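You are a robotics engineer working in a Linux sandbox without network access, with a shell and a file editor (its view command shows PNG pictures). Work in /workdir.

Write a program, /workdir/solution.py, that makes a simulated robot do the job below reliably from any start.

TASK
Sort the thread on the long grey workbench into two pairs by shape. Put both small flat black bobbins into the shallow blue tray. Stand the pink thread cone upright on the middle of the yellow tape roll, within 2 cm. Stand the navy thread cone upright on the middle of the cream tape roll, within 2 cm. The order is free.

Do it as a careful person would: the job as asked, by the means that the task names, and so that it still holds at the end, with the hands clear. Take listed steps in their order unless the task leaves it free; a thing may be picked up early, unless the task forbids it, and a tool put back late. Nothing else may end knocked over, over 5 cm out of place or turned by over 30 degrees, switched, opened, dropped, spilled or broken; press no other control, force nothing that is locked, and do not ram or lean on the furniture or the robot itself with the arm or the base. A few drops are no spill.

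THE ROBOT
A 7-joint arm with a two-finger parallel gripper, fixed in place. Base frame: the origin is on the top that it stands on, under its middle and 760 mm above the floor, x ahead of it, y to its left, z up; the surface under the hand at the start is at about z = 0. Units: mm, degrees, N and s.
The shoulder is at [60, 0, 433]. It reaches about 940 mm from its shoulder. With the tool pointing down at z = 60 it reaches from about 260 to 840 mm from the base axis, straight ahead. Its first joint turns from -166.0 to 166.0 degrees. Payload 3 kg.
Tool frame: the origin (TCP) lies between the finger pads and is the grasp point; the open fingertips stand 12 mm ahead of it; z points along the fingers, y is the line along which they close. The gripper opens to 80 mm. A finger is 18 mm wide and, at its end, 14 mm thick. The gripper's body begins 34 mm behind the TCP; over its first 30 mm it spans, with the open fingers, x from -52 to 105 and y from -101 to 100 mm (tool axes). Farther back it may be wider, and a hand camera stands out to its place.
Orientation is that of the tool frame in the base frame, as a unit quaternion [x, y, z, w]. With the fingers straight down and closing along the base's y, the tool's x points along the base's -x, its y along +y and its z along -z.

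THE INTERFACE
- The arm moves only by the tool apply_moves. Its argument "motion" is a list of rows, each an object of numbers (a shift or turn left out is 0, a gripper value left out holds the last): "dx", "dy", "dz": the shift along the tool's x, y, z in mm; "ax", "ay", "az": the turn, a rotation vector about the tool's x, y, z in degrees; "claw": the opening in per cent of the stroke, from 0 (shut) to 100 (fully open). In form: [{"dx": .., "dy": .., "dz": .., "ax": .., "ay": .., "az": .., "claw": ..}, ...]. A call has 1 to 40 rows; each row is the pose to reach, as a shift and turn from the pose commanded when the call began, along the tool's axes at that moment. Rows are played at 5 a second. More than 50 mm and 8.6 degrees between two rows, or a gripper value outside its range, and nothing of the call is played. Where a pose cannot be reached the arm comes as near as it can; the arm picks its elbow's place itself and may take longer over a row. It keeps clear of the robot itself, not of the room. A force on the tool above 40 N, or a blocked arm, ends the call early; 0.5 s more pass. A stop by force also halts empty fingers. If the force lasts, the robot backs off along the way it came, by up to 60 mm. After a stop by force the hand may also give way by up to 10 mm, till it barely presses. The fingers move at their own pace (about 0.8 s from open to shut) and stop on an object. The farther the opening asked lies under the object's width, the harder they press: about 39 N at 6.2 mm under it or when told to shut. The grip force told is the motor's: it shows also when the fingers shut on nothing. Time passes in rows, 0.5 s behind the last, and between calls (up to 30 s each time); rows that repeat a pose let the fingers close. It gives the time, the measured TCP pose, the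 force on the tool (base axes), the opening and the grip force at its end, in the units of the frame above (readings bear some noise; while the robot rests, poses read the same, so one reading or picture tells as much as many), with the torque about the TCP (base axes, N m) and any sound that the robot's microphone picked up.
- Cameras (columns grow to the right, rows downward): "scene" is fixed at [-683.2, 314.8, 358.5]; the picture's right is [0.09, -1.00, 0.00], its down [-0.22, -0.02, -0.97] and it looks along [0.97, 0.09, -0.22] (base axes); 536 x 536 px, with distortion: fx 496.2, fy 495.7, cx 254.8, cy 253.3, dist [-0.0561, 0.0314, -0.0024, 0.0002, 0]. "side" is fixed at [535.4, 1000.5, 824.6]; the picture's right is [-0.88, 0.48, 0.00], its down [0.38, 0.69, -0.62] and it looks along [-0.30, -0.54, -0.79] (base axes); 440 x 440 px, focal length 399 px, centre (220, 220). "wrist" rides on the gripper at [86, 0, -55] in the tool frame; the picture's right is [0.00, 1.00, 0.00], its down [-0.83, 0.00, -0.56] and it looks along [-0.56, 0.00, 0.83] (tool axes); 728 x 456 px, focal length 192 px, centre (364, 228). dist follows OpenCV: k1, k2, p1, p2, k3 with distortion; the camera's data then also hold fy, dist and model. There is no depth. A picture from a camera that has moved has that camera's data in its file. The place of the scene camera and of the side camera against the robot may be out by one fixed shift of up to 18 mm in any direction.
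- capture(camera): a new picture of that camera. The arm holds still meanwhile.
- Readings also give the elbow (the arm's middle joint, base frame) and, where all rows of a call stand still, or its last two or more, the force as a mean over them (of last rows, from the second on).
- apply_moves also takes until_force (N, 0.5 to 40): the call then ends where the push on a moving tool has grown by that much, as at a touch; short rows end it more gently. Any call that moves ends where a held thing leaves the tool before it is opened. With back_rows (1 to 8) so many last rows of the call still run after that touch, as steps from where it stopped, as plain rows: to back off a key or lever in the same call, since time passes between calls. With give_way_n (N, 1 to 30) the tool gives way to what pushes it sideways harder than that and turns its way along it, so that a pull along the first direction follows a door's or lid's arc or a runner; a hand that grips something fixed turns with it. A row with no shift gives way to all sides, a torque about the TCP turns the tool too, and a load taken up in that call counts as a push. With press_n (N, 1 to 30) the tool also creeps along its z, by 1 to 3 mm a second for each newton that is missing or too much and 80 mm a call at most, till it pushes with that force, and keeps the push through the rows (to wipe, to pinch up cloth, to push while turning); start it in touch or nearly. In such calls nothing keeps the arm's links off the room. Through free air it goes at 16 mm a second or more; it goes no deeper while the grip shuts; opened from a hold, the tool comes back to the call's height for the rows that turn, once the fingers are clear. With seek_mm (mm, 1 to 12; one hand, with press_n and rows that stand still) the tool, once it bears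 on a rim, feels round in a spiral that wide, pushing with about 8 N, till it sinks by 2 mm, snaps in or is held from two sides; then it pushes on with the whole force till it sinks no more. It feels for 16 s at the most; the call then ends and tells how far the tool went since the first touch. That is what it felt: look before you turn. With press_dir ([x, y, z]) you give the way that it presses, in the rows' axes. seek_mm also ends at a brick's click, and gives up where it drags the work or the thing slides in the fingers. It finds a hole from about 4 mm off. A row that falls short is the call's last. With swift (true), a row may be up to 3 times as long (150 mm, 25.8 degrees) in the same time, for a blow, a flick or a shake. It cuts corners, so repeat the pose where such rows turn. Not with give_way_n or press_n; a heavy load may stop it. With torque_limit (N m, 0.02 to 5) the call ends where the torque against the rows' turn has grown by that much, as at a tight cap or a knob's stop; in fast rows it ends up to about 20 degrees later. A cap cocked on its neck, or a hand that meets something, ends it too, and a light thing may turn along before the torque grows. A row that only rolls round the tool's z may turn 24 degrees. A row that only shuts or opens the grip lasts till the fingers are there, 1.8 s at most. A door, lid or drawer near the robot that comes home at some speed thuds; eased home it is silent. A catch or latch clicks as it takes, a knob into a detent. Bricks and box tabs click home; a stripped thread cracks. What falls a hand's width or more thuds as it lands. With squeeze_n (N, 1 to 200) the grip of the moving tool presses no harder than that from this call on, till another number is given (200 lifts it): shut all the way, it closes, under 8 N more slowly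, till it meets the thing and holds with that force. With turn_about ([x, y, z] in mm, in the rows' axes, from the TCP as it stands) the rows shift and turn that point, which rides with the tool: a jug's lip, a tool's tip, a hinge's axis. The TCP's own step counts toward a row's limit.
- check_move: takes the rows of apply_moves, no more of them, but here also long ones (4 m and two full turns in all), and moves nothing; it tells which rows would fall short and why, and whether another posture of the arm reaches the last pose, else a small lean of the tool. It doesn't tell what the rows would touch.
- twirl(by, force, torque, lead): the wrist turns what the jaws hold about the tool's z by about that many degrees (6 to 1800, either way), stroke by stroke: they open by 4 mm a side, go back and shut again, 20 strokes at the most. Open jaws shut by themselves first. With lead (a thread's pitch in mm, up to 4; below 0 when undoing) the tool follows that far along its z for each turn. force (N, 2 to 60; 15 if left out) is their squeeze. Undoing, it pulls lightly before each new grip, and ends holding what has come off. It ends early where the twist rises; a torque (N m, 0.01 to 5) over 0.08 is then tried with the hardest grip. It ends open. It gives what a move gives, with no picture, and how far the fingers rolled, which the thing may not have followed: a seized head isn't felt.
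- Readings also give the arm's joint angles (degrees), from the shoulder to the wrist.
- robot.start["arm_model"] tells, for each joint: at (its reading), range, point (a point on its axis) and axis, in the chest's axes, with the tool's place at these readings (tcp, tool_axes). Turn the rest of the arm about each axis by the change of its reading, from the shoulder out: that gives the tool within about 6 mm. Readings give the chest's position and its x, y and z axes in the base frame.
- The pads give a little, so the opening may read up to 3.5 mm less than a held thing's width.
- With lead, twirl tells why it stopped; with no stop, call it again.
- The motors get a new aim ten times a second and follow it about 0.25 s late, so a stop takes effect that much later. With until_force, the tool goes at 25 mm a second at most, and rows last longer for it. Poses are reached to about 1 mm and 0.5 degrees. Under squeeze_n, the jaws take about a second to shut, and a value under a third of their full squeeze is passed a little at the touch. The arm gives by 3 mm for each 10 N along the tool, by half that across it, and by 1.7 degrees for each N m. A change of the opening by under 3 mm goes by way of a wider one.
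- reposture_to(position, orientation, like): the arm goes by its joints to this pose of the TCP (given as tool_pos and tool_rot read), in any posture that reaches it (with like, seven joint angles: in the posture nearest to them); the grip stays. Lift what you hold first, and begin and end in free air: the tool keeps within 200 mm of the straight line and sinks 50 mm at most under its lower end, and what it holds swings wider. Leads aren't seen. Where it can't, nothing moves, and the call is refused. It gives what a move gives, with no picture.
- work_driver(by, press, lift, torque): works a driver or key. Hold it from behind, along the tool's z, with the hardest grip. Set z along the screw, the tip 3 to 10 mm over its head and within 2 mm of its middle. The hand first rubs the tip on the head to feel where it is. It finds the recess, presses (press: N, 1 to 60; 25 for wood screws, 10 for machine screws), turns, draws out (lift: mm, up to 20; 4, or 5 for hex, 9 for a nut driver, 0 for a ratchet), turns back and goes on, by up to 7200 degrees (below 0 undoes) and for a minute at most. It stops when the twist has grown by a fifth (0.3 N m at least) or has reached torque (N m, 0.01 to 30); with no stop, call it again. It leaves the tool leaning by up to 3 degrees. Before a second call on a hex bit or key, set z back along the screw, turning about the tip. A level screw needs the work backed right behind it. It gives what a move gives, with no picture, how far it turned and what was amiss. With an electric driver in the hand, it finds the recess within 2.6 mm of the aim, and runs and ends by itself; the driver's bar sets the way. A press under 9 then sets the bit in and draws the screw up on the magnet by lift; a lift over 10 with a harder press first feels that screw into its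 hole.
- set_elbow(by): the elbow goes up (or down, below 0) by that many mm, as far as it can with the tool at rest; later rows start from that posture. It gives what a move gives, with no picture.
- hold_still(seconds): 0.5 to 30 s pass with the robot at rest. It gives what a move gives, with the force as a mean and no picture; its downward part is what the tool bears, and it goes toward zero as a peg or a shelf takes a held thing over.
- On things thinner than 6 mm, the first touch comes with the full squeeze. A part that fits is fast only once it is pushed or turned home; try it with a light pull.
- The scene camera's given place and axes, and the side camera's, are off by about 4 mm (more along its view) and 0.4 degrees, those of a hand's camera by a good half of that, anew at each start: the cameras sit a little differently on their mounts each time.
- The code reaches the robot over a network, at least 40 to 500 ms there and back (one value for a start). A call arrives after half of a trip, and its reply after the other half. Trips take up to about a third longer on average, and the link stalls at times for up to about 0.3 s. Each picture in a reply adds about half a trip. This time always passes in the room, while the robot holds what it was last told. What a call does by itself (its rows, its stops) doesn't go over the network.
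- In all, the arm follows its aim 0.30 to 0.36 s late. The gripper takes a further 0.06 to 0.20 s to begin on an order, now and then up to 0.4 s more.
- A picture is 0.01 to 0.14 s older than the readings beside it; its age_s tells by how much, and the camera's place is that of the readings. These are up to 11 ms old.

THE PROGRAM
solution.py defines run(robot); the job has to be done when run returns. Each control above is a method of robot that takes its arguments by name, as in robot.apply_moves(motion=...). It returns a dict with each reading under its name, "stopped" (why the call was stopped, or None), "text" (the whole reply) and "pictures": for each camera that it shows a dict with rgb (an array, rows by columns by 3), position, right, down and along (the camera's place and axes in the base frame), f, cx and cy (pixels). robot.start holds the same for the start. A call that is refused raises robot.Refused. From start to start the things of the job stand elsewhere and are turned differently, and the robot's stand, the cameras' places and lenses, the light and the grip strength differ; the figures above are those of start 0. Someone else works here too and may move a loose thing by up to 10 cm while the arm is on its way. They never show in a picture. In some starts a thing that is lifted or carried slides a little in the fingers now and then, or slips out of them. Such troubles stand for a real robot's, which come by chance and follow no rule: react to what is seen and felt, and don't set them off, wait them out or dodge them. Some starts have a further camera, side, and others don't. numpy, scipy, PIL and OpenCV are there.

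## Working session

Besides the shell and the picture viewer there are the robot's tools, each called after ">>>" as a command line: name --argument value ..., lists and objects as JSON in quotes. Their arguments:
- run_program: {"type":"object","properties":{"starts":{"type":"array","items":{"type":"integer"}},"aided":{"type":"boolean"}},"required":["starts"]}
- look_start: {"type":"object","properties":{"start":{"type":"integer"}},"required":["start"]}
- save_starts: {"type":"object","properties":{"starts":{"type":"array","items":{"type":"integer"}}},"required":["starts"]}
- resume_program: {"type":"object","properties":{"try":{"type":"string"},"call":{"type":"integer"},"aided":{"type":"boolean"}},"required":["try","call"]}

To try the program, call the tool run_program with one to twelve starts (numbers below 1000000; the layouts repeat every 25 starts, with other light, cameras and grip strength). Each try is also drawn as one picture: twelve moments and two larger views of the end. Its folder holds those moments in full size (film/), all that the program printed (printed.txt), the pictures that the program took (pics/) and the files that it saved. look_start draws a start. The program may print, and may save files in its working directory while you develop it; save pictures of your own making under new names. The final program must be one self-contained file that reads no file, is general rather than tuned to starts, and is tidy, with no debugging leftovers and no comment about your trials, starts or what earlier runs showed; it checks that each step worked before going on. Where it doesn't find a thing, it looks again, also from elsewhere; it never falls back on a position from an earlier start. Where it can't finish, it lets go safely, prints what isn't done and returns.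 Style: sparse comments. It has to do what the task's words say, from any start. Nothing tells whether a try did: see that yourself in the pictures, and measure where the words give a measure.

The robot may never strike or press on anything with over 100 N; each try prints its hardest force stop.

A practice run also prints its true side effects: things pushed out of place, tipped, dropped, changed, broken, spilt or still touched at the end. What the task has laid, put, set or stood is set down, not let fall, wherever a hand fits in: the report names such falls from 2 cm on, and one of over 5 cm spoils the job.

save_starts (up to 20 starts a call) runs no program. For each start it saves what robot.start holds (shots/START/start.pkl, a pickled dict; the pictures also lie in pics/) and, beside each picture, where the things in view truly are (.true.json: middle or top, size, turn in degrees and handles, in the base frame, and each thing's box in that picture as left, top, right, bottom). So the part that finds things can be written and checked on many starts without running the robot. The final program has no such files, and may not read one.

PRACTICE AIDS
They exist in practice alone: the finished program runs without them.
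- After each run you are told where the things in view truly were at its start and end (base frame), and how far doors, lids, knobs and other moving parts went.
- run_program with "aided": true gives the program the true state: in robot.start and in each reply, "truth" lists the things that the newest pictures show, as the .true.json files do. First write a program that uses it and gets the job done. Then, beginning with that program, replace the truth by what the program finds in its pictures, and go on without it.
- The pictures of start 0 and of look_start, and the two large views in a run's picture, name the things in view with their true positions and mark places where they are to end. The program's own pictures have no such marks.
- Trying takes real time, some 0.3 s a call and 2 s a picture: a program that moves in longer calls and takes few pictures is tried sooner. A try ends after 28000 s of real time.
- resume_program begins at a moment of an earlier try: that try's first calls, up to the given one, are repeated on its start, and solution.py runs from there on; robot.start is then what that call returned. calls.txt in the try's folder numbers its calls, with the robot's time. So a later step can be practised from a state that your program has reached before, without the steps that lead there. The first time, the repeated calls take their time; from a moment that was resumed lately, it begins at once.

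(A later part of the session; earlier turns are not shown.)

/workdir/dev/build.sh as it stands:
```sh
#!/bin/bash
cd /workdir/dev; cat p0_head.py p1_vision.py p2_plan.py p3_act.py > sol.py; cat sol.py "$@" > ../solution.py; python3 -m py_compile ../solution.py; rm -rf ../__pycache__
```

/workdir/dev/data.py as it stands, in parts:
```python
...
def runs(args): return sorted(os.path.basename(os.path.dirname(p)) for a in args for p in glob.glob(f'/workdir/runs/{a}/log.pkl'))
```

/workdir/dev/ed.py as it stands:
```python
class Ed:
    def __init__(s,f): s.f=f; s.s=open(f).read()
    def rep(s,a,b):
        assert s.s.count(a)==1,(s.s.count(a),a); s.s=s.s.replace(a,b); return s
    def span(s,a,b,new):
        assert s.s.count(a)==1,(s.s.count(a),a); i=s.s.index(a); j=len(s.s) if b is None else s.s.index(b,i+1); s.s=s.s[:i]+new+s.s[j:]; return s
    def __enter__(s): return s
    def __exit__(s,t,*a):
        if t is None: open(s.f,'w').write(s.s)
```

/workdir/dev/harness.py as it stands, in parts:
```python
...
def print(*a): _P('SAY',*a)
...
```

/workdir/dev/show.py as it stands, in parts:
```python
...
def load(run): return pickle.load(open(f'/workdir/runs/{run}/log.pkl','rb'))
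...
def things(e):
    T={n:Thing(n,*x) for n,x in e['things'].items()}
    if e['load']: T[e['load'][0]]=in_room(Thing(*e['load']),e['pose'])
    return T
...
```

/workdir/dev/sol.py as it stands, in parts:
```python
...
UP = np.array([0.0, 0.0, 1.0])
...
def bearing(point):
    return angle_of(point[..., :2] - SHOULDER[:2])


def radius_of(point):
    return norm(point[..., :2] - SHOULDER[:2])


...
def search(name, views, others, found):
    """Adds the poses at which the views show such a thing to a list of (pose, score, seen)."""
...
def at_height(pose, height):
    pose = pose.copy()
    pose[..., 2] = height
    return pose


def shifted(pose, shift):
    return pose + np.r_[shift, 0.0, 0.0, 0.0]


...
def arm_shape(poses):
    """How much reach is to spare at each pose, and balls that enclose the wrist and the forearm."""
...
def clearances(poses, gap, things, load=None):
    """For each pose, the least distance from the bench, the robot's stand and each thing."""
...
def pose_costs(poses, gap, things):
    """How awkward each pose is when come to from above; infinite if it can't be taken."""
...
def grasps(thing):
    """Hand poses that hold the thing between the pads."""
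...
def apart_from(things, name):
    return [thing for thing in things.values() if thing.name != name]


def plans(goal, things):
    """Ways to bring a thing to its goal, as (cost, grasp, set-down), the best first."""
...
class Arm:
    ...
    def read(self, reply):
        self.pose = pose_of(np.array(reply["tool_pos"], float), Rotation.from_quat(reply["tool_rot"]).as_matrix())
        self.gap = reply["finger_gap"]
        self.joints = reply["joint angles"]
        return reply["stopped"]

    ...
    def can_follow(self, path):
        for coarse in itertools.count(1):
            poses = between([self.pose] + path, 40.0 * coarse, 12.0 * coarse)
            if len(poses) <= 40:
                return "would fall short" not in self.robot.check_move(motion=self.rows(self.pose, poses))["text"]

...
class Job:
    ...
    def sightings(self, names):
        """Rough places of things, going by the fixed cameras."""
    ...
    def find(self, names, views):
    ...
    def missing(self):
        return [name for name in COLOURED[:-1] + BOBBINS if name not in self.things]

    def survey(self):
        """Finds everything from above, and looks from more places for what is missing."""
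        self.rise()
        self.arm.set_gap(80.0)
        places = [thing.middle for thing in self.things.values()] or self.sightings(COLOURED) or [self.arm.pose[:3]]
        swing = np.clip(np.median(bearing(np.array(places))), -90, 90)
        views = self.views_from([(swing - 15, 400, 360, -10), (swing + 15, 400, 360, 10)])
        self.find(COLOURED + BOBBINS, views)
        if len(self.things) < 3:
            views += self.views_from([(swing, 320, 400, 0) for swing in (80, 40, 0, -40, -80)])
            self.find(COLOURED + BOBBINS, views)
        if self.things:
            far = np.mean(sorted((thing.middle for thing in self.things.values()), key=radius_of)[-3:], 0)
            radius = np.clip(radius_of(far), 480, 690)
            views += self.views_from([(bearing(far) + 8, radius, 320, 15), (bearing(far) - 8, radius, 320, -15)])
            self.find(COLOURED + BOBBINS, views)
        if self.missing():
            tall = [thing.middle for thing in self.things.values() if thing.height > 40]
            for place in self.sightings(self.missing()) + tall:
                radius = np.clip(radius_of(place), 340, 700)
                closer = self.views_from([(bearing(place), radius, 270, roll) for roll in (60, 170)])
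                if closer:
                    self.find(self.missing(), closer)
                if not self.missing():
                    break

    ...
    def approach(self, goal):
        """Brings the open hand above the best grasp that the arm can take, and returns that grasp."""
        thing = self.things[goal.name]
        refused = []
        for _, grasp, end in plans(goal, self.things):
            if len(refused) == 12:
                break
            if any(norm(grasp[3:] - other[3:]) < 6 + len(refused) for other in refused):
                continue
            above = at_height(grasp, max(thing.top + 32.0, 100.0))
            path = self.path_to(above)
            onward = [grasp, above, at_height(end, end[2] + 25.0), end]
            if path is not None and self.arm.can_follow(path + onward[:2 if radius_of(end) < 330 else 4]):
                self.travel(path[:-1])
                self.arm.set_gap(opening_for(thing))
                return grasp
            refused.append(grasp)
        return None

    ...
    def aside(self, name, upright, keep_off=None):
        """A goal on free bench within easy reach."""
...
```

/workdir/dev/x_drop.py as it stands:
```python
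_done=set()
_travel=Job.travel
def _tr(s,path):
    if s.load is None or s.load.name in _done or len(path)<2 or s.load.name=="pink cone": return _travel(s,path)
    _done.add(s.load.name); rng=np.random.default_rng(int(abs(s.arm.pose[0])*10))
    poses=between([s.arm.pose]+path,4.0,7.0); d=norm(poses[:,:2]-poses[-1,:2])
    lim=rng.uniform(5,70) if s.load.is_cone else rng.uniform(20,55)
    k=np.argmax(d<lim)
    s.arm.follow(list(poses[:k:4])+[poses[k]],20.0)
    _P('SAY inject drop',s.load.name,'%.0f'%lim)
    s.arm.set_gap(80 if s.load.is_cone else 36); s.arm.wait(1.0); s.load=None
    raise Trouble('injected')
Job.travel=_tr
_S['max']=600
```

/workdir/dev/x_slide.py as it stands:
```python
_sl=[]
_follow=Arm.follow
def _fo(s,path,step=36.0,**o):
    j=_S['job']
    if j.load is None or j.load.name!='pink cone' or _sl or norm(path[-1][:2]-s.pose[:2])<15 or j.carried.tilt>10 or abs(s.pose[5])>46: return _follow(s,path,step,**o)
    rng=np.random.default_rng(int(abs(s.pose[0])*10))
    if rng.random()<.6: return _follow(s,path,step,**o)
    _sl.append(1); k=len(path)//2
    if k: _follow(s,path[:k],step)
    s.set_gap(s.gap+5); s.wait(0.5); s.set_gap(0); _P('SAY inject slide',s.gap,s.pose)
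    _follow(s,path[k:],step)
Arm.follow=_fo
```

>>> run_program --starts '[62,64,65,66,68,47,59,60]' --aided true

```text
start 62: the program ran to its end; ended at 681 s after 411 calls; force stops 1, the hardest at 40 N; side effects: none; picture: runs/031_start62/film.png
truly, at the start (base frame, mm): full bobbin middle [239.0, 294.0, 5.0], turned 138.0 degrees; bobbin tray top [476.0, 269.0, 2.0], turned 35.0 degrees; full bobbin middle [439.0, 9.0, 5.0], turned 19.0 degrees; pink thread cone middle [325.0, 266.0, 55.0], turned 40.0 degrees; yellow tape roll middle [262.0, 124.0, 7.0], turned -104.0 degrees; navy thread cone middle [906.0, 59.0, 55.0], turned 13.0 degrees; masking tape roll middle [747.0, 263.0, 23.0], turned 161.0 degrees; thread spool middle [501.0, 100.0, 22.0], turned 0.0 degrees; bobbin tray middle [476.0, 269.0, 8.0], turned 35.0 degrees
truly, at the end (base frame, mm): full bobbin middle [468.0, 282.0, 9.0], turned -127.0 degrees; bobbin tray top [476.0, 269.0, 2.0], turned 35.0 degrees; full bobbin middle [465.0, 265.0, 15.0], turned -72.0 degrees; pink thread cone middle [258.0, 117.0, 68.0], turned 24.0 degrees; yellow tape roll middle [257.0, 117.0, 7.0], turned -105.0 degrees; navy thread cone middle [747.0, 263.0, 99.0], turned 36.0 degrees; masking tape roll middle [747.0, 263.0, 23.0], turned 161.0 degrees; thread spool middle [501.0, 100.0, 22.0], turned 0.0 degrees; bobbin tray middle [476.0, 269.0, 8.0], turned 35.0 degrees

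start 64: the program ran to its end; ended at 324 s after 236 calls; force stops 0; side effects: none; picture: runs/031_start64/film.png
truly, at the start (base frame, mm): full bobbin middle [349.0, 175.0, 5.0], turned 74.0 degrees; bobbin tray top [404.0, 272.0, 2.0], turned -114.0 degrees; full bobbin middle [719.0, 119.0, 5.0], turned 118.0 degrees; pink thread cone middle [333.0, 91.0, 55.0], turned 100.0 degrees; yellow tape roll middle [170.0, 289.0, 7.0], turned -73.0 degrees; navy thread cone middle [745.0, 222.0, 55.0], turned -70.0 degrees; masking tape roll middle [680.0, 429.0, 23.0], turned 0.0 degrees; bobbin tray middle [404.0, 272.0, 8.0], turned -114.0 degrees; thread spool middle [500.0, 269.0, 22.0], turned 0.0 degrees
truly, at the end (base frame, mm): full bobbin middle [378.0, 250.0, 9.0], turned 16.0 degrees; bobbin tray top [404.0, 272.0, 2.0], turned -114.0 degrees; full bobbin middle [412.0, 258.0, 9.0], turned 55.0 degrees; pink thread cone middle [149.0, 310.0, 68.0], turned 158.0 degrees; yellow tape roll middle [148.0, 309.0, 7.0], turned -71.0 degrees; navy thread cone middle [679.0, 429.0, 99.0], turned -170.0 degrees; masking tape roll middle [680.0, 429.0, 23.0], turned 0.0 degrees; thread spool middle [500.0, 269.0, 22.0], turned 0.0 degrees; bobbin tray middle [404.0, 272.0, 8.0], turned -114.0 degrees

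start 65: the program ran to its end; ended at 292 s after 198 calls; force stops 0; side effects: none; picture: runs/031_start65/film.png
truly, at the start (base frame, mm): full bobbin middle [351.0, 133.0, 5.0], turned -29.0 degrees; bobbin tray top [550.0, 386.0, 2.0], turned 0.0 degrees; full bobbin middle [634.0, 62.0, 5.0], turned 154.0 degrees; pink thread cone middle [213.0, 220.0, 55.0], turned 58.0 degrees; yellow tape roll middle [370.0, 396.0, 7.0], turned 0.0 degrees; navy thread cone middle [893.0, 208.0, 55.0], turned 59.0 degrees; masking tape roll middle [768.0, 206.0, 23.0], turned -162.0 degrees; thread spool middle [550.0, 236.0, 22.0], turned 0.0 degrees; bobbin tray middle [550.0, 386.0, 8.0], turned 0.0 degrees
truly, at the end (base frame, mm): full bobbin middle [541.0, 387.0, 14.0], turned -58.0 degrees; bobbin tray top [550.0, 386.0, 2.0], turned 0.0 degrees; full bobbin middle [564.0, 378.0, 9.0], turned -128.0 degrees; pink thread cone middle [372.0, 397.0, 68.0], turned 67.0 degrees; yellow tape roll middle [370.0, 396.0, 7.0], turned 0.0 degrees; navy thread cone middle [768.0, 207.0, 99.0], turned 59.0 degrees; masking tape roll middle [768.0, 206.0, 23.0], turned -162.0 degrees; thread spool middle [550.0, 236.0, 22.0], turned 0.0 degrees; bobbin tray middle [550.0, 386.0, 8.0], turned 0.0 degrees

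start 66: the program ran to its end; ended at 1021 s after 482 calls; force stops 0; side effects: cone navy tipped; picture: runs/031_start66/film.png
truly, at the start (base frame, mm): full bobbin middle [243.0, -642.0, 5.0], turned -44.0 degrees; bobbin tray top [214.0, -508.0, 2.0], turned 167.0 degrees; full bobbin middle [133.0, -460.0, 5.0], turned 134.0 degrees; pink thread cone middle [494.0, -716.0, 55.0], turned 76.0 degrees; yellow tape roll middle [445.0, -499.0, 7.0], turned -122.0 degrees; navy thread cone middle [262.0, -344.0, 55.0], turned 149.0 degrees; masking tape roll middle [19.0, -210.0, 23.0], turned 97.0 degrees; thread spool middle [308.0, -450.0, 22.0], turned 135.0 degrees
truly, at the end (base frame, mm): full bobbin middle [217.0, -495.0, 9.0], turned -20.0 degrees; bobbin tray top [214.0, -508.0, 2.0], turned 167.0 degrees; full bobbin middle [232.0, -507.0, 14.0], turned 75.0 degrees; pink thread cone middle [448.0, -499.0, 68.0], turned -168.0 degrees; yellow tape roll middle [448.0, -499.0, 7.0], turned -124.0 degrees; navy thread cone middle [-145.0, -169.0, 24.0], turned 78.0 degrees; masking tape roll middle [19.0, -210.0, 23.0], turned 97.0 degrees; thread spool middle [298.0, -444.0, 22.0], turned 132.0 degrees; bobbin tray middle [214.0, -508.0, 8.0], turned 167.0 degrees

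start 68: the program ran to its end; ended at 392 s after 262 calls; force stops 0; side effects: none; picture: runs/031_start68/film.png
truly, at the start (base frame, mm): full bobbin middle [223.0, 117.0, 5.0], turned -95.0 degrees; bobbin tray top [612.0, -95.0, 2.0], turned -45.0 degrees; full bobbin middle [616.0, -494.0, 5.0], turned -145.0 degrees; pink thread cone middle [366.0, -129.0, 55.0], turned -34.0 degrees; yellow tape roll middle [379.0, -16.0, 7.0], turned 43.0 degrees; navy thread cone middle [684.0, -466.0, 55.0], turned 143.0 degrees; masking tape roll middle [747.0, -215.0, 23.0], turned -45.0 degrees; thread spool middle [506.0, -201.0, 22.0], turned -45.0 degrees; bobbin tray middle [612.0, -95.0, 8.0], turned -45.0 degrees
truly, at the end (base frame, mm): full bobbin middle [590.0, -70.0, 9.0], turned -81.0 degrees; bobbin tray top [612.0, -95.0, 2.0], turned -45.0 degrees; full bobbin middle [633.0, -114.0, 9.0], turned -67.0 degrees; pink thread cone middle [379.0, -6.0, 68.0], turned -28.0 degrees; yellow tape roll middle [379.0, -5.0, 7.0], turned 44.0 degrees; navy thread cone middle [746.0, -215.0, 99.0], turned -140.0 degrees; masking tape roll middle [747.0, -215.0, 23.0], turned -45.0 degrees; thread spool middle [506.0, -201.0, 22.0], turned -45.0 degrees; bobbin tray middle [612.0, -95.0, 8.0], turned -45.0 degrees

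start 47: the program ran to its end; ended at 268 s after 153 calls; force stops 0; side effects: cone navy tipped; picture: runs/031_start47/film.png
truly, at the start (base frame, mm): full bobbin middle [672.0, 63.0, 5.0], turned -21.0 degrees; bobbin tray top [567.0, -220.0, 2.0], turned -17.0 degrees; full bobbin middle [255.0, -57.0, 5.0], turned -7.0 degrees; pink thread cone middle [681.0, 142.0, 55.0], turned -102.0 degrees; yellow tape roll middle [929.0, -84.0, 7.0], turned 89.0 degrees; navy thread cone middle [316.0, -198.0, 55.0], turned 141.0 degrees; masking tape roll middle [173.0, -215.0, 23.0], turned -64.0 degrees; bobbin tray middle [567.0, -220.0, 8.0], turned -17.0 degrees; thread spool middle [590.0, -50.0, 22.0], turned 180.0 degrees
truly, at the end (base frame, mm): full bobbin middle [595.0, -222.0, 9.0], turned -50.0 degrees; bobbin tray top [567.0, -220.0, 2.0], turned -17.0 degrees; full bobbin middle [560.0, -208.0, 9.0], turned -7.0 degrees; pink thread cone middle [932.0, -85.0, 68.0], turned -163.0 degrees; yellow tape roll middle [930.0, -85.0, 7.0], turned 89.0 degrees; navy thread cone middle [2.0, -244.0, 24.0], turned 100.0 degrees; masking tape roll middle [173.0, -215.0, 23.0], turned -64.0 degrees; bobbin tray middle [567.0, -220.0, 8.0], turned -17.0 degrees; thread spool middle [590.0, -50.0, 22.0], turned 180.0 degrees

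start 59: the program ran to its end; ended at 476 s after 268 calls; force stops 0; side effects: none; picture: runs/031_start59/film.png
truly, at the start (base frame, mm): full bobbin middle [600.0, 324.0, 5.0], turned -89.0 degrees; bobbin tray top [734.0, 185.0, 2.0], turned -135.0 degrees; full bobbin middle [520.0, 272.0, 5.0], turned 77.0 degrees; pink thread cone middle [551.0, 484.0, 55.0], turned -121.0 degrees; yellow tape roll middle [759.0, 427.0, 7.0], turned 139.0 degrees; navy thread cone middle [431.0, 203.0, 55.0], turned -161.0 degrees; masking tape roll middle [566.0, 153.0, 23.0], turned -109.0 degrees; thread spool middle [628.0, 291.0, 22.0], turned -135.0 degrees; bobbin tray middle [734.0, 185.0, 8.0], turned -135.0 degrees
truly, at the end (base frame, mm): full bobbin middle [733.0, 201.0, 9.0], turned -112.0 degrees; bobbin tray top [734.0, 185.0, 2.0], turned -135.0 degrees; full bobbin middle [711.0, 189.0, 9.0], turned 70.0 degrees; pink thread cone middle [761.0, 427.0, 68.0], turned -153.0 degrees; yellow tape roll middle [760.0, 427.0, 7.0], turned 138.0 degrees; navy thread cone middle [566.0, 153.0, 99.0], turned -58.0 degrees; masking tape roll middle [566.0, 153.0, 23.0], turned -109.0 degrees; thread spool middle [628.0, 291.0, 22.0], turned -135.0 degrees; bobbin tray middle [734.0, 185.0, 8.0], turned -135.0 degrees

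start 60: the program ran to its end; ended at 837 s after 416 calls; force stops 0; side effects: none; picture: runs/031_start60/film.png
truly, at the start (base frame, mm): full bobbin middle [460.0, 588.0, 5.0], turned 69.0 degrees; bobbin tray top [461.0, 184.0, 2.0], turned 84.0 degrees; full bobbin middle [338.0, 426.0, 5.0], turned -146.0 degrees; pink thread cone middle [674.0, 594.0, 55.0], turned -21.0 degrees; yellow tape roll middle [735.0, 487.0, 7.0], turned 137.0 degrees; navy thread cone middle [274.0, 117.0, 55.0], turned -100.0 degrees; masking tape roll middle [366.0, 9.0, 23.0], turned -27.0 degrees
truly, at the end (base frame, mm): full bobbin middle [441.0, 217.0, 14.0], turned -109.0 degrees; bobbin tray top [461.0, 184.0, 2.0], turned 84.0 degrees; full bobbin middle [484.0, 215.0, 9.0], turned -37.0 degrees; pink thread cone middle [735.0, 487.0, 68.0], turned -29.0 degrees; yellow tape roll middle [735.0, 487.0, 7.0], turned 137.0 degrees; navy thread cone middle [366.0, 9.0, 99.0], turned 165.0 degrees; masking tape roll middle [366.0, 9.0, 23.0], turned -27.0 degrees; thread spool middle [492.0, 351.0, 22.0], turned -135.0 degrees; bobbin tray middle [461.0, 184.0, 8.0], turned 84.0 degrees
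```

```bash
cd /workdir/dev; for s in 47 66; do echo == $s; grep -n -A400 'inject drop navy' ../runs/031_start$s/out.txt | grep -v ' look z' | cut -c1-230 | head -42; done
```

```text
== 47
37:[118 226s] SAY inject drop navy cone 14
38-[120 229s] SAY Looking again: injected
39-[120 229s] let_go
40-[133 245s] survey ye 0.3 | cr 0.6 | pi 2.1 | navy[   2 -246   24] tilt94.8 e[ 0.  -1.8] T95 | tr 1.6 | sp 0.9 | fi 0.7 | se 1.0 missing [] open 1
41-[133 245s] approach navy cone None None  [-21  37   3  79   1  74  14]
42-[133 245s] pick False [ 717.7 -210.4  320.8  -32.7    0.2  -10.1] 79.7
43-[134 245s] check would fall short: row 19, 20, 21, 22, 23, 24, 25, 26, 27 (row 19: the arm would meet the robot's body; short by 58.0 mm and 12.0 degrees; another posture of the arm reaches the last pose)
44-[135 245s] check would fall short: row 17, 18, 19, 20, 21, 22, 23, 24, 25 (row 17: the arm would meet the robot's body; short by 52.0 mm and 11.0 degrees; another posture of the arm reaches the last pose)
45-[136 245s] check would fall short: row 16, 17, 18, 19, 20, 21, 22, 23, 24 (row 16: the arm would meet the robot's body; short by 13.0 mm and 3.0 degrees; another posture of the arm reaches the last pose)
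46-[137 245s] check would fall short: row 17, 18, 19, 20, 21, 22, 23, 24, 25 (row 17: the arm would meet the robot's body; short by 52.0 mm and 12.0 degrees; another posture of the arm reaches the last pose)
47-[137 245s] approach navy cone None None  [-21  37   3  79   1  74  14]
48-[137 245s] pick False [ 717.7 -210.4  320.8  -32.7    0.2  -10.1] 79.7
49-[149 264s] survey ye 0.3 | cr 0.7 | pi 2.1 | navy[   2 -246   24] tilt94.8 e[-0.2 -1.8] T95 | tr 1.3 | sp 0.7 | fi 0.7 | se 0.9 missing [] open 1
50-[149 264s] approach navy cone None None  [-20  38   2  78   1  74  14]
51-[149 264s] pick False [ 716.8 -212.2  320.   -32.8   -0.2  -10.4] 79.7
52-[150 264s] check would fall short: row 19, 20, 21, 22, 23, 24, 25, 26, 27 (row 19: the arm would meet the robot's body; short by 55.0 mm and 11.0 degrees; another posture of the arm reaches the last pose)
53-[151 264s] check would fall short: row 17 (row 17: the arm would meet the robot's body; short by 47.0 mm and 10.0 degrees; another posture of the arm reaches the last pose)
54-[152 264s] check would fall short: row 16, 17, 18, 19, 20, 21, 22, 23, 24 (row 16: the arm would meet the robot's body; short by 10.0 mm and 3.0 degrees; another posture of the arm reaches the last pose)
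55-[153 264s] check would fall short: row 17 (row 17: the arm would meet the robot's body; short by 47.0 mm and 11.0 degrees; another posture of the arm reaches the last pose)
56-[153 264s] approach navy cone None None  [-20  38   2  78   1  74  14]
57-[153 264s] pick False [ 716.8 -212.2  320.   -32.8   -0.2  -10.4] 79.7
58-[153 264s] SAY Not done: the navy cone is not seen upright on the cream roll.
59-[153 264s] real 478 cpu 62
== 66
52:[163 360s] SAY inject drop navy cone 8
53-[165 364s] SAY Looking again: injected
54-[165 364s] let_go
55-[186 406s] survey ye 1.1 | cr 2.0 | pink[ 466 -639   24] tilt94.8 e[-2.3 -0.3] T95 | tr 2.7 | sp 0.8 | fi 1.5 | se 3.3 | navy[-144 -170   24] tilt94.8 e[ 1.2 -1.4] T95 missing [] open 2
56-[186 406s] approach pink cone None None  [ -78  -24  -39  173  -66   14 -123]
57-[186 406s] pick False [  -8.3 -331.6  271.1   68.9   -0.1  -20. ] 79.8
58-[186 406s] approach navy cone None None  [ -78  -24  -39  173  -66   14 -123]
59-[186 406s] pick False [  -8.3 -331.6  271.1   68.9   -0.1  -20. ] 79.8
60-[189 415s] approach pink cone None [ 465.3 -636.7   24.3   97.6    0.    -2.7] roll 155 clear 57.5 [ -56   58   -2   72    1   48 -155]
64-[195 429s] pick True [ 467.3 -635.4   25.3   97.5    0.    -2.6] 49.9
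65-[197 435s] STOP stopped in row 8: the held thing left the tool; the commanded pose is now the measured one [427.3, -584.0, 72.8] [-0.1, 0.0, -0.2] 0.0
66-[197 435s] SAY Looking again: stopped in row 8: the held thing left the tool; the commanded pose is now the measured one
67-[198 436s] let_go
68-[206 455s] reposture [-81.7, -8.5, -7.3, 136.7, 2.4, 71.6, 7.8]
69-[224 503s] survey ye 1.1 | cr 1.9 | pink[ 466 -628   24] tilt94.8 e[-1.5 -1. ] T95 | tr 2.5 | sp 1.0 | firs[-114 -193   11] tilt90.0 e[-331.1  302.5] | se 3.4 | navy[-144 -172   24] tilt94.8 e[ 1.5 -2.6] T95 missing [] open 3
70-[224 503s] approach first bobbin tray None  [ -79  -23  -38  172  -67   13 -122]
71-[224 503s] pick False [  -8.2 -332.4  269.4   68.9    0.2  -20.1] 79.6
72-[224 503s] approach navy cone None None  [ -79  -23  -38  172  -67   13 -122]
73-[224 503s] pick False [  -8.2 -332.4  269.4   68.9    0.2  -20.1] 79.6
74-[227 511s] approach pink cone None [ 466.3 -625.4   24.3   93.6   -7.5   12.3] roll 151 clear 40.5 [ -54   63  -10   60   23   67 -164]
78-[234 527s] pick True [ 468.7 -622.9   24.8   93.3   -7.8   12.2] 51.6
79-[236 534s] STOP stopped in row 20: the held thing left the tool; the commanded pose is now the measured on [387.0, -431.4, 82.8] [1.8, -0.1, -0.8] 0.1
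80-[236 534s] SAY Looking again: stopped in row 20: the held thing left the tool; the commanded pose is now the measured one
81-[237 536s] let_go
82-[245 555s] reposture [-84.1, -8.4, -5.3, 136.7, 2.2, 71.6, 8.0]
83-[263 595s] survey ye 1.4 | cr 2.0 | pink[ 336 -511   24] tilt94.8 e[-0.9 -0.6] T95 | tr 3.5 | sp 0.4 | firs[-115 -193   11] tilt90.0 e[-331.5  302.4] | se 3.5 | navy[-144 -171   24] tilt94.8 e[ 0.8 -2.4] T95 missing [] open 3
84-[263 595s] approach first bobbin tray None  [ -81  -22  -35  173  -64   12 -124]
85-[263 595s] pick False [  -7.4 -332.3  268.8   69.    -0.   -19.9] 80.1
86-[267 606s] approach pink cone None [ 333.6 -541.4   21.5  -94.6    0.   -42.3] roll -31 clear 18.4 [-69  58  -1  71  17  91  20]
90-[274 621s] pick True [ 334.3 -541.9   21.4  -94.5    0.4  -42.3] 44.1
91-[276 627s] carry [ 359.9 -660.    86.2 -105.     0.2   52.5] roll -39 44.1 [-15  80 -52  99  17  -4  66]
92-[278 632s]   sink True dz 0.5
93-[282 638s] approach first bobbin tray None  [-12  67 -55 107  14  -2  59]
94-[282 638s] pick False [ 359.8 -659.2  199.3 -105.1    0.2   52.3] 79.8
95-[284 642s] approach pink cone yellow roll [ 360.2 -659.6   79.   -62.3    0.1   -0.2] roll 3 clear 108.7 [-67  52   2  81  -2  47  -2]
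98-[289 652s] pick True [ 359.5 -658.7   78.7  -62.7    0.5    0.1] 45.6
99-[297 662s] carry [ 446.4 -500.    92.2  -52.5    0.4    0.3] roll -0 44.6 [-57  43   5 106  -5  30   4]
101-[300 668s]   sink True dz -0.5
104-[306 675s]   alone True pink[ 447 -498   68] tilt0.5 e[-0.5  0.5]
106-[310 681s] approach first bobbin tray None  [-58  32   5 109  -4  38   2]
107-[310 681s] pick False [ 446.4 -498.9  199.7  -52.7    0.7    0.4] 79.8
108-[310 681s] approach navy cone None None  [-58  32   5 109  -4  38   2]
```

```bash
cd /workdir/runs; ls -d */ | sed 's/_.*//' | uniq -c | tr '\n' ' '; echo; for f in */out.txt; do awk -v f=$f '/ approach /{n=$4" "$5} /held thing left the tool; the commanded pose is now the measured on /{print f, n, $0}' $f | sed 's/stopped in row.*measured on//' | cut -c1-130; done
```

```text
      1 003       2 004       1 005       1 006       3 007       2 008       6 009       1 010      12 011       1 012       1 013       4 015       7 016       3 017      10 018      12 019       6 020       1 021       8 022       1 023       1 024       1 025       1 026       1 027       1 028       8 029      12 030       8 031 
009_start17/out.txt first bobbin [192 353s] STOP  [297.4, 668.9, 74.9] [0.2, -0.2, 0.5] 0.1
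018_start17/out.txt pink cone [48 102s] STOP  [225.7, 394.1, 126.2] [-0.2, 0.7, 0.5] 0.0
018_start17/out.txt second bobbin [99 179s] STOP  [299.7, 666.2, 72.9] [0.1, 0.1, -0.5] 0.0
018_start23/out.txt second bobbin [107 168s] STOP  [659.1, 182.0, 72.9] [-0.7, 0.1, -0.1] 0.0
018_start30/out.txt second bobbin [26 46s] STOP  [423.7, 566.6, 77.9] [0.2, -1.7, -0.4] 0.5
020_start41/out.txt first bobbin [26 53s] STOP  [240.0, -600.7, 43.8] [-0.6, 0.2, -0.1] 0.2
020_start43/out.txt second bobbin [26 42s] STOP  [319.0, 38.9, 59.5] [-0.1, 0.0, 0.4] 0.2
021_start36/out.txt pink cone [52 236s] STOP  [766.4, -270.4, 117.0] [-0.6, 0.0, -0.2] 0.2
021_start36/out.txt navy cone [98 304s] STOP  [330.5, -180.6, 145.7] [0.6, -0.1, 0.0] 0.0
022_start47/out.txt first bobbin [35 65s] STOP  [468.8, -107.8, 60.1] [-0.1, 0.5, 0.6] 0.1
022_start47/out.txt navy cone [411 882s] STOP  [283.4, -127.4, 151.9] [0.0, -0.3, 0.0] 0.2
022_start48/out.txt navy cone [80 135s] STOP  [354.7, 97.7, 144.9] [0.2, 0.0, 0.1] 0.1
022_start49/out.txt navy cone [172 314s] STOP  [333.4, 205.8, 144.5] [-0.4, -0.2, 0.8] 0.1
022_start57/out.txt navy cone [143 238s] STOP  [584.0, 358.9, 148.8] [0.5, 0.0, 0.6] 0.0
022_start58/out.txt pink cone [145 279s] STOP  [778.9, 79.6, 103.8] [0.3, -0.2, 0.8] 0.0
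022_start58/out.txt navy cone [217 420s] STOP  [304.4, 274.6, 143.3] [-0.1, -0.3, -0.1] 0.2
026_start58/out.txt first bobbin [34 497s] STOP  [321.7, 110.4, 44.8] [0.5, -0.6, 0.0] 0.0
029_start62/out.txt first bobbin [55 86s] STOP  [334.5, 289.1, 89.2] [0.2, -0.4, -0.3] 0.1
030_start62/out.txt first bobbin [55 85s] STOP  [363.7, 288.7, 45.5] [-0.3, -0.7, -0.3] 0.1
030_start68/out.txt navy cone [73 120s] STOP  [699.5, -396.8, 147.6] [0.1, -1.2, 0.2] 0.1
030_start68/out.txt navy cone [97 157s] STOP  [726.6, -290.9, 146.6] [0.1, -0.5, 0.4] 0.2
031_start62/out.txt navy cone [223 348s] STOP  [838.8, 145.1, 150.2] [-0.7, 0.6, 0.3] 0.1
031_start66/out.txt pink cone [236 534s] STOP  [387.0, -431.4, 82.8] [1.8, -0.1, -0.8] 0.1
031_start68/out.txt navy cone [204 321s] STOP  [649.5, -295.6, 142.1] [-0.8, -0.5, -0.2] 0.0
```

```bash
cd /workdir/dev; cat data.py; cat > t_pl.py <<'E'
from data import *
run=runs([sys.argv[1]])[0]; e=load(run)[-1]; T=things(e); n=sys.argv[2]
j=Job.__new__(Job); j.things=T; j.pick_places=[]
print(T[n].middle,T[n].axis,bearing(T[n].middle),radius_of(T[n].middle))
g=grasps(T[n]); sp=arm_shape(g)[0]; c=pose_costs(g,68.,apart_from(T,n)); cl=clearances(g,68.,apart_from(T,n))
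print(len(g),(sp>0).sum(),np.isfinite(c).sum())
for k in np.argsort(c)[:np.isfinite(c).sum()][:30]: print(g[k],'%.1f spare %.0f'%(c[k],sp[k]),cl[k][:2])
for up in (True,False):
    P=plans(j.aside(n,up),T); print(up,len(P))
    for p in P[:8]: print('  %.1f'%p[0],p[1],p[2])
E
OMP_NUM_THREADS=1 python3 t_pl.py '031*47' 'navy cone'
```

```text
import glob,os
from show import *
from common import truth as truth0
NM={'pink thread cone':'pink cone','navy thread cone':'navy cone','yellow tape roll':'yellow roll','masking tape roll':'cream roll','bobbin tray':'tray','thread spool':'spool','full bobbin':'bobbin'}
def entries(run,dedupe=True):
    L=load(run); k=int(run.split('start')[1])%25; W={}
    for n,c,y in truth0(k):
        n=NM[n]
        if n=='bobbin': n=BOBBINS[BOBBINS[0] in W]
        W[n]=Thing(n,np.r_[c,0],turn('z',y))
    seen=[]; out=[]
    for e in L:
        W=dict(W); tr=[t for t in e['truth'] if t['name'] in NM]
        bs=[t for t in tr if NM[t['name']]=='bobbin']
        perm=min(itertools.permutations(BOBBINS),key=lambda p:sum(norm(W[n].middle-t['centre'])**.5 for n,t in zip(p,bs)))
        for t in tr:
            n=NM[t['name']]
            if n=='bobbin': n=perm[[id(b) for b in bs].index(id(t))]
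            c=np.array(t.get('centre',t.get('top')),float)
            z={'tray':c[2],'spool':c[2],'yellow roll':c[2],'cream roll':c[2]}.get(n,55 if n in ROLL_FOR else 5)
            W[n]=Thing(n,c-z*UP,turn('z',t['yaw'])); W[n].true_tilt=t.get('tilt',0)
        key=np.r_[e['pose'],e['gap']/3,e['cam']=='wrist',len(e['cam'])*30,np.concatenate([W[n].foot for n in sorted(W) if n!='spool'])]
        if dedupe and any(np.abs(key-s).max()<12 for s in seen): continue
        seen.append(key); e['W']=W; e['run']=run
        if e['mount'] is None: e['mount'],e['tint']=L[-1]['mount'],L[-1]['tint']
        out.append(e)
    return out
def tile(items,size=120,cols=12):
    ims=[]
    for v,t,txt in items:
        c=v.project(t.middle); r=max(14,(30 if t.name in BOBBINS else 80)/v.mm_per_pixel(t.middle)); k=size/2/r
        M=np.array([[k,0,size/2-k*c[0]],[0,k,size/2-k*c[1]]])
        im=cv2.warpAffine(v.rgb[...,::-1].astype(np.uint8),M,(size,size),flags=cv2.INTER_CUBIC)
        for pts,s in t.outlines(v.position):
            for p in v.project(outline_points(v,pts)[0])[::3]: cv2.circle(im,tuple(np.round(M@np.r_[p,1]).astype(int).tolist()),0,(0,255,0),-1)
        for i,x in enumerate(txt.split('\n')): cv2.putText(im,x,(1,10+(size-14)*i),0,.36,(0,255,255),1)
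        ims.append(im)
    while len(ims)%cols: ims.append(ims[0]*0)
    cv2.imwrite('/workdir/pics/z.png',np.vstack([np.hstack(ims[i:i+cols]) for i in range(0,len(ims),cols)]))
def runs(args): return sorted(os.path.basename(os.path.dirname(p)) for a in args for p in glob.glob(f'/workdir/runs/{a}/log.pkl'))
[   5.3 -245.1   23.8] [ 1.   0.2 -0.1] -102.5814840081892 251.08476300518748
178 134 31
[  -0.7 -246.3   24.3 -168.8   -7.5  -17.7] 1.4 spare 57 [38.2 19.7]
[  -0.7 -246.3   24.3 -168.8   -7.5  -10.2] 1.4 spare 42 [41.4 18.6]
[  -0.7 -246.3   24.3 -168.2    0.   -25.2] 1.5 spare 58 [41.6 15.3]
[  -0.7 -246.3   24.3   11.2    7.5   17.7] 1.5 spare 57 [38.2 19.7]
[  -0.7 -246.3   24.3 -168.2    0.   -17.7] 1.5 spare 39 [50.1 14.2]
[  -0.7 -246.3   24.3   11.2    7.5   10.2] 1.5 spare 42 [41.4 18.6]
[  -0.7 -246.3   24.3 -168.8   -7.5  -25.2] 1.5 spare 73 [34.5 20.7]
[  -0.7 -246.3   24.3 -168.8   -7.5   -2.7] 1.7 spare 30 [44.1 17.5]
[  -0.7 -246.3   24.3   11.8    0.    17.7] 1.7 spare 39 [41.7 14.2]
[  -0.7 -246.3   24.3 -168.2    0.   -32.7] 1.8 spare 77 [32.7 16.3]
[  -0.7 -246.3   24.3   11.2    7.5   25.2] 1.8 spare 73 [26.5 20.7]
[  -0.7 -246.3   24.3   11.2    7.5    2.7] 1.8 spare 30 [44.1 17.5]
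[  -0.7 -246.3   24.3   11.8    0.    25.2] 1.8 spare 58 [28.3 15.3]
[  -0.7 -246.3   24.3 -168.8   -7.5  -32.7] 1.8 spare 86 [30.5 21.7]
[  -0.7 -246.3   24.3 -169.5  -14.9   -2.5] 1.9 spare 54 [30.4 24.4]
[  -0.7 -246.3   24.3   10.5   14.9    2.5] 2.0 spare 54 [30.4 24.4]
[  -0.7 -246.3   24.3 -169.5  -14.9    5. ] 2.1 spare 47 [29.6 23. ]
[  -0.7 -246.3   24.3   10.5   14.9   -5. ] 2.2 spare 47 [29.6 23. ]
[  -0.7 -246.3   24.3 -167.6    7.5  -32.7] 2.4 spare 67 [30.5 11.5]
[  -0.7 -246.3   24.3   11.8    0.    32.7] 2.4 spare 77 [14.8 16.3]
[  -0.7 -246.3   24.3   11.2    7.5   32.7] 2.6 spare 89 [13.1 21.7]
[  -0.7 -246.3   24.3 -167.6    7.5  -25.2] 2.6 spare 45 [34.5  9.1]
[  -0.7 -246.3   24.3 -168.2    0.   -10.2] 2.6 spare 21 [54.8 13.3]
[  -0.7 -246.3   24.3 -168.8   -7.5    4.8] 2.7 spare 21 [43.4 16.4]
[  -0.7 -246.3   24.3   11.8   -0.    10.2] 2.8 spare 21 [54.8 13.3]
[  -0.7 -246.3   24.3   11.2    7.5   -4.8] 2.8 spare 21 [43.4 16.4]
[  -0.7 -246.3   24.3   12.4   -7.5   25.2] 2.9 spare 45 [26.5  9.1]
[  -0.7 -246.3   24.3   12.4   -7.5   32.7] 3.2 spare 67 [13.1 11.5]
[  -0.7 -246.3   24.3 -167.6    7.5  -17.7] 4.2 spare 23 [38.2  6.9]
[  -0.7 -246.3   24.3   12.4   -7.5   17.7] 4.3 spare 23 [38.2  6.9]
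True 1
  10.6 [  30.  -239.9   21.7   11.2    7.5  -34.8] [750.  -90.   83.5  30.   -0.   60. ]
False 7
  1.9 [  -0.7 -246.3   24.3 -168.2    0.   -17.7] [ 696.  -121.6   24.3  -15.     0.   -17.7]
  2.0 [  -0.7 -246.3   24.3 -168.8   -7.5  -10.2] [ 696.  -121.5   24.3  -15.    -7.5  -10.2]
  2.1 [  -0.7 -246.3   24.3 -168.8   -7.5  -17.7] [ 696.  -121.5   24.3  -15.    -7.5  -17.7]
  2.2 [  -0.7 -246.3   24.3 -168.2    0.   -25.2] [ 696.  -121.6   24.3  -15.     0.   -25.2]
  2.5 [  -0.7 -246.3   24.3 -168.8   -7.5  -25.2] [ 696.  -121.5   24.3  -15.    -7.5  -25.2]
  2.6 [  -0.7 -246.3   24.3   11.2    7.5   10.2] [ 696.  -121.5   24.3  165.     7.5   10.2]
  2.7 [  -0.7 -246.3   24.3   11.2    7.5   17.7] [ 696.  -121.5   24.3  165.     7.5   17.7]
```

```bash
cd /workdir/runs; for f in 018_start17 021_start36 022_start47 022_start48 022_start49 022_start57 022_start58 030_start68 031_start62 031_start66 031_start68; do python3 - $f <<'E'
import sys,re
L=open(sys.argv[1]+'/out.txt').read().split('\n'); n=None
for i,l in enumerate(L):
    if ' approach ' in l: n=l.split()[3]
    if ' pick True' in l: p=l
    if 'STOP' in l and 'held thing left' in l and n in('pink','navy'):
        s=next((x for x in L[i:] if 'survey' in x),'')
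        m=re.search(r'(%s\[[^|]*|%s \d[^|]*)'%(n,n[:2]),s)
        print(sys.argv[1],n,p[:50],'->',l[:10],l[l.find('on [')+3:][:24],m and m[1][:40])
E
done
```

```text
018_start17 pink [46 98s] pick True [417.1 493.8  78.5  52.5  -0.1  -> [48 102s]  [225.7, 394.1, 126.2] [- pi 1.9 
021_start36 pink [50 233s] pick True [ 600.1 -209.1   85.2  -20.2   -> [52 236s]  [766.4, -270.4, 117.0] [ pi 2.0 
021_start36 navy [96 301s] pick True [ 421.2 -124.1   81.5  -22.5   -> [98 304s]  [330.5, -180.6, 145.7] [ na 1.1 
022_start47 navy [409 876s] pick True [597.4 124.6  92.   12.8   0. -> [411 882s] [283.4, -127.4, 151.9] [ na 0.5 
022_start48 navy [78 132s] pick True [346.7 180.1  80.4  30.    0.1 -> [80 135s]  [354.7, 97.7, 144.9] [0. na 1.1 
022_start49 navy [170 311s] pick True [303.4 283.9  79.   52.7   0. -> [172 314s] [333.4, 205.8, 144.5] [- na 0.4 
022_start57 navy [141 235s] pick True [591.3 281.7  82.9  29.7  -0. -> [143 238s] [584.0, 358.9, 148.8] [0 na 0.8 
022_start58 pink [143 276s] pick True [800.4  78.3  20.9  98.7   0. -> [145 279s] [778.9, 79.6, 103.8] [0. pink[808  47  24] tilt94.8 e[2.7 1.2] T9
022_start58 navy [215 417s] pick True [249.6 295.4  78.   59.7  -0. -> [217 420s] [304.4, 274.6, 143.3] [- None
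030_start68 navy [71 117s] pick True [ 682.8 -465.    81.4  -37.2   -> [73 120s]  [699.5, -396.8, 147.6] [ na 0.6 
030_start68 navy [95 152s] pick True [ 683.8 -466.2   80.4  -37.5   -> [97 157s]  [726.6, -290.9, 146.6] [ na 1.1 
031_start62 navy [221 345s] pick True [905.6  57.7  84.3   7.4   0. -> [223 348s] [838.8, 145.1, 150.2] [- na 2.4 
031_start66 pink [195 429s] pick True [ 467.3 -635.4   25.3   97.5  -> [197 435s] 97 435s] STOP stopped in pink[ 466 -628   24] tilt94.8 e[-1.5 -1.
031_start66 pink [234 527s] pick True [ 468.7 -622.9   24.8   93.3  -> [236 534s] [387.0, -431.4, 82.8] [1 pink[ 336 -511   24] tilt94.8 e[-0.9 -0.
031_start68 navy [202 317s] pick True [ 538.  -389.7   78.4  -40.1  -> [204 321s] [649.5, -295.6, 142.1] [ na 0.6 
```

```bash
cd /workdir/runs; grep -n -B8 -A6 'STOP' 031_start62/out.txt | cut -c1-220 | head -60; echo; grep -v ' look z' 031_start60/out.txt | cut -c1-170 | head -70
```

```text
26-[73 97s] SAY inject drop first bobbin 42
27-[75 100s] SAY Looking again: injected
28-[75 100s] let_go
29-[91 122s] survey ye 1.3 | cr 1.3 | pi 1.3 | na 2.4 | tr 1.2 | sp 2.3 | fi 1.4 | se 2.2 missing [] open 3
30-[94 128s] approach first bobbin tray [392.4 334.4  13.   45.    0.    0. ] roll -0 clear 28.4 [  5  27  34 140 -41  23  30]
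31-[95 128s]   look z149  firs[392 335   5] e[0.6 1.3] 
32-[97 132s]   look z95  firs[392 335   5] e[0.7 1.2] 
33-[99 135s]   look z44  firs[391 335   5] e[0.3 0.6] 
34:[101 139s] STOP stopped in row 1: the force on the tool passed its limit at 40 N (the readings are from af [391.0, 335.5, 12.5] [0.0, 0.2, -0.7] 26.5
35-[102 141s] SAY Looking again: the fingers missed the first bobbin
36-[102 141s] let_go
37-[118 164s] survey ye 1.3 | cr 1.0 | pi 1.0 | na 2.1 | tr 1.3 | sp 2.3 | fi 1.3 | se 2.1 missing [] open 3
38-[121 170s] approach first bobbin tray [391.7 335.1  13.   45.    0.    0. ] roll -0 clear 29.5 [  1  28  37 139 -44  24  31]
39-[122 170s]   look z150  firs[391 336   5] e[0.2 1.7] 
40-[124 174s]   look z94  firs[391 335   5] e[0.1 1.4] 
--
56-[160 232s] reposture [18.5, -8.6, -4.1, 136.9, 2.6, 71.5, 7.6]
57-[207 323s] reposture [27.9, 5.2, -10.3, 137.1, -20.0, 51.3, -41.0]
58-[211 327s] survey ye 1.3 | cr 1.4 | pi 1.4 | na 2.0 | tr 1.3 | sp 2.2 | fi 2.7 missing ['second bobbin'] open 2
59-[214 337s] approach navy cone cream roll [907.8  59.7  85.6   7.5   0.   30. ] roll 3 clear 80.9 [ 18  72 -21  59  41  25 -25]
60-[215 337s]   look z152  navy[906  58  55] e[ 0.4 -0.6] 
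61-[217 339s]   look z138  navy[906  59  55] e[ 0.4 -0.5] 
62-[219 342s]   look z86  navy[906  59  55] e[ 0.4 -0.4] 
63-[221 345s] pick True [905.6  57.7  84.3   7.4   0.   30.1] 48.0
64:[223 348s] STOP stopped in row 14: the held thing left the tool; the commanded pose is now the measured on [838.8, 145.1, 150.2] [-0.7, 0.6, 0.3] 0.1
65-[223 348s] SAY Looking again: stopped in row 14: the held thing left the tool; the commanded pose is now the measured one
66-[224 350s] let_go
67-[229 358s] reposture [19.9, -8.5, -5.5, 136.8, 2.2, 71.5, 8.0]
68-[279 447s] survey ye 1.3 | cr 1.3 | pi 1.3 | na 2.4 | tr 1.4 | sp 2.2 | fi 2.7 missing ['second bobbin'] open 2
69-[282 457s] approach navy cone cream roll [880.3  88.6  82.9   7.5   0.   15. ] roll 1 clear 103.4 [ 26  74 -36  55  45  47 -18]
70-[283 457s]   look z150  navy[879  87  55] e[ 1.1 -0.8] 

[5 8s] reposture [18.3, -8.6, -5.7, 136.8, 2.4, 71.4, 8.1]
[9 11s] mount [-4.5  0.8  2.6] tint [-3.6 -4.3]
[15 27s] survey ye 1.3 | cr 0.6 | pi 2.4 | na 0.3 | tr 1.6 | sp 0.2 | fi 1.5 | se 1.2 missing [] open 4
[18 36s] approach first bobbin tray [336.9 425.   13.   60.    0.    0. ] roll 3 clear 47.0 [ 44  25  11 135 -14  21   7]
[25 48s] pick True [338.4 426.4  13.5  60.   -0.2   0.3] 20.0
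[27 52s] SAY inject drop first bobbin 38
[29 56s] SAY Looking again: injected
[29 56s] let_go
[45 79s] survey ye 0.8 | cr 0.4 | pi 1.5 | na 0.6 | tr 0.8 | sp 0.1 | fi 1.0 | se 1.3 missing [] open 3
[48 86s] approach second bobbin tray [459.  587.1  13.   52.5  -0.    0. ] roll -3 clear 47.0 [ 48  50   9  86 -10  44   8]
[58 102s] approach second bobbin tray [504.6 663.5  14.4  52.5   0.   10. ] roll -4 clear 44.9 [ 51  64   9  62 -11  45   8]
[65 114s] pick True [505.5 663.8  14.2  52.4  -0.1  10.1] 20.1
[67 122s] SAY inject drop second bobbin 27
[69 125s] SAY Looking again: injected
[69 125s] let_go
[93 171s] survey ye 1.5 | cr 0.7 | pi 2.2 | na 0.1 | tr 1.5 | sp 0.6 | fi 1.1 | seco[318 734  11] tilt90.0 e[-123.  517.] T90 missing [] open 3
[97 185s] approach second bobbin tray [317.7 733.8  14.4  44.3   0.   10. ] roll -26 clear 44.9 [ 84  60 -17  72  15  41  21]
[101 190s] approach second bobbin tray [357.2 731.6  14.4  67.5   0.   10. ] roll -0 clear 44.9 [ 76  62 -11  68  14  42  -6]
[104 193s] SAY Looking again: the second bobbin is no longer where it was
[104 193s] let_go
[108 204s] reposture [18.9, -8.7, -6.4, 137.0, 2.1, 71.2, 7.8]
[126 241s] survey ye 1.4 | cr 0.7 | pi 2.1 | na 0.2 | tr 1.0 | sp 0.5 | fi 0.9 | seco[317 743  11] tilt90.0 e[-124.1  526. ] T90 missing [] open 3
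[130 258s] approach second bobbin tray [316.7 742.7  14.4  45.2   0.   10. ] roll -26 clear 44.9 [ 80  61 -12  69   8  42  24]
[133 261s] SAY Looking again: the second bobbin is no longer where it was
[133 261s] let_go
[137 271s] reposture [18.9, -8.6, -6.5, 136.9, 2.3, 71.6, 8.0]
[155 309s] survey ye 1.4 | cr 0.5 | pi 2.0 | na 0.2 | tr 1.3 | sp 0.5 | fi 0.8 | seco[318 732  11] tilt90.0 e[-122.7  515.5] T90 missing [] open 3
[158 321s] approach pink cone yellow roll [672.2 593.2  85.6  45.    0.   30. ] roll 1 clear 65.6 [ 58  73 -23  58  39  25 -20]
[163 330s] pick True [674.6 593.7  84.9  44.6  -0.1  30.3] 44.6
[168 336s] SAY inject slide 38.8 [692.3 563.9 117.7  42.7  -0.1  29.9]
[177 345s] carry [736.5 486.9 129.4  37.5  -0.1  30.3] roll 2 38.8 [ 51  68 -21  67  43  20 -26]
[177 345s] carry [736.5 486.9 129.4  37.5  -0.1  30.3] roll 2 38.8 [ 51  68 -21  67  43  20 -26]
[180 350s]   sink True dz -1.1
[184 354s]   alone True pink[735 487  68] tilt0.8 e[ 0.5 -0.4]
[190 364s] approach navy cone cream roll [274.1 117.2  84.5  30.    0.  -22.5] roll 1 clear 51.8 [ 84   7 -51 168  12  31  -9]
[194 370s] pick True [275.5 117.3  84.6  30.    0.1 -22.7] 47.8
[196 373s] SAY inject drop navy cone 52
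[198 377s] SAY Looking again: injected
[198 377s] let_go
[202 384s] reposture [23.1, -8.5, -3.5, 136.8, 2.5, 71.4, 7.7]
[246 480s] survey ye 1.0 | cr 0.3 | pi 1.0 | navy[296  97  24] tilt94.8 e[ 0.2 -0.6] T95 | tr 1.7 | sp 0.8 | fi 0.9 missing ['second bobbin'] open 2
[249 491s] approach navy cone None [278.4 120.1  21.7 127.7   7.5 -34.8] roll 99 clear 10.0 [ 70   6 -28 168 -66  35 -24]
[255 501s] pick True [278.6 121.7  21.7 127.7   7.5 -35. ] 46.0
[258 508s] carry [360.2 420.1  83.2 105.    0.5  59.9] roll 51 46.0 [-29  82  55 138 -13  -6 -95]
[260 512s]   sink True dz 1.8
[268 529s] reposture [21.2, -8.5, -1.8, 136.8, 2.9, 71.6, 7.1]
[293 580s] survey ye 1.0 | cr 0.6 | pi 1.2 | na 1.0 | tr 1.9 | sp 1.1 | fi 1.1 | seco[318 735  11] tilt90.0 e[-123.2  517.8] T90 missing [] open 2
[295 591s] approach navy cone cream roll [358.3 420.2  80.9  52.5   0.   -7.5] roll -2 clear 77.1 [ 53  27   2 128  -2  33   3]
[299 597s] pick True [359.3 420.3  81.7  52.4   0.3  -7.5] 44.7
[307 609s] carry [365.2   8.8 126.7   7.5   0.3  -7.5] roll 6 44.7 [ 20   8 -16 166   7  14 -10]
[310 614s]   sink True dz -0.8
[314 618s]   alone True navy[367   9  95] tilt2.1 e[1.  0.5]
[321 631s] approach second bobbin tray [317.6 734.5  14.4  42.7   0.   10. ] roll -28 clear 44.9 [71 58  1 72 -8 41 35]
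[326 637s] approach second bobbin tray [375.3 746.7  15.3  67.5   0.   20. ] roll 0 clear 28.6 [ 61  62   8  70 -13  29   6]
[329 640s] SAY Looking again: the second bobbin is no longer where it was
[329 640s] let_go
[369 730s] survey ye 1.0 | cr 0.9 | pi 1.2 | na 1.6 | tr 1.6 | sp 0.9 | fi 1.1 missing ['second bobbin'] open 1
[416 837s] survey ye 1.0 | cr 0.9 | pi 1.4 | na 1.5 | tr 1.8 | sp 0.9 | fi 0.8 missing ['second bobbin'] open 1
[416 837s] SAY Not done: the second bobbin is not seen in the tray.
[416 837s] real 1345 cpu 220
```

```bash
cd /workdir/dev; python3 - <<'E'
from ed import Ed
with Ed('p3_act.py') as e:
    e.rep('''            onward = [grasp, above, at_height(end, end[2] + 25.0), end]
            if path is not None and self.arm.can_follow(path + onward[:2 if radius_of(end) < 330 else 4]):
''','''            onward = [grasp, above]
            if radius_of(np.linspace(grasp, end, 9)).min() > 330:
                onward += [shifted(end, 25.0 * UP), end]
            if path is not None and self.arm.can_follow(path + onward):
''')
    e.rep('''            tall = [thing.middle for thing in self.things.values() if thing.height > 40]
            for place in self.sightings(self.missing()) + tall:
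''','''            covers = [thing.middle for thing in self.things.values() if thing.height > 15]
            for place in self.sightings(self.missing()) + covers:
''')
E
./build.sh harness.py x_drop.py x_slide.py; awk 'length>120' sol.py; python3 -m pyflakes sol.py 2>&1 | head
```

```text
python3.13: No module named pyflakes
```

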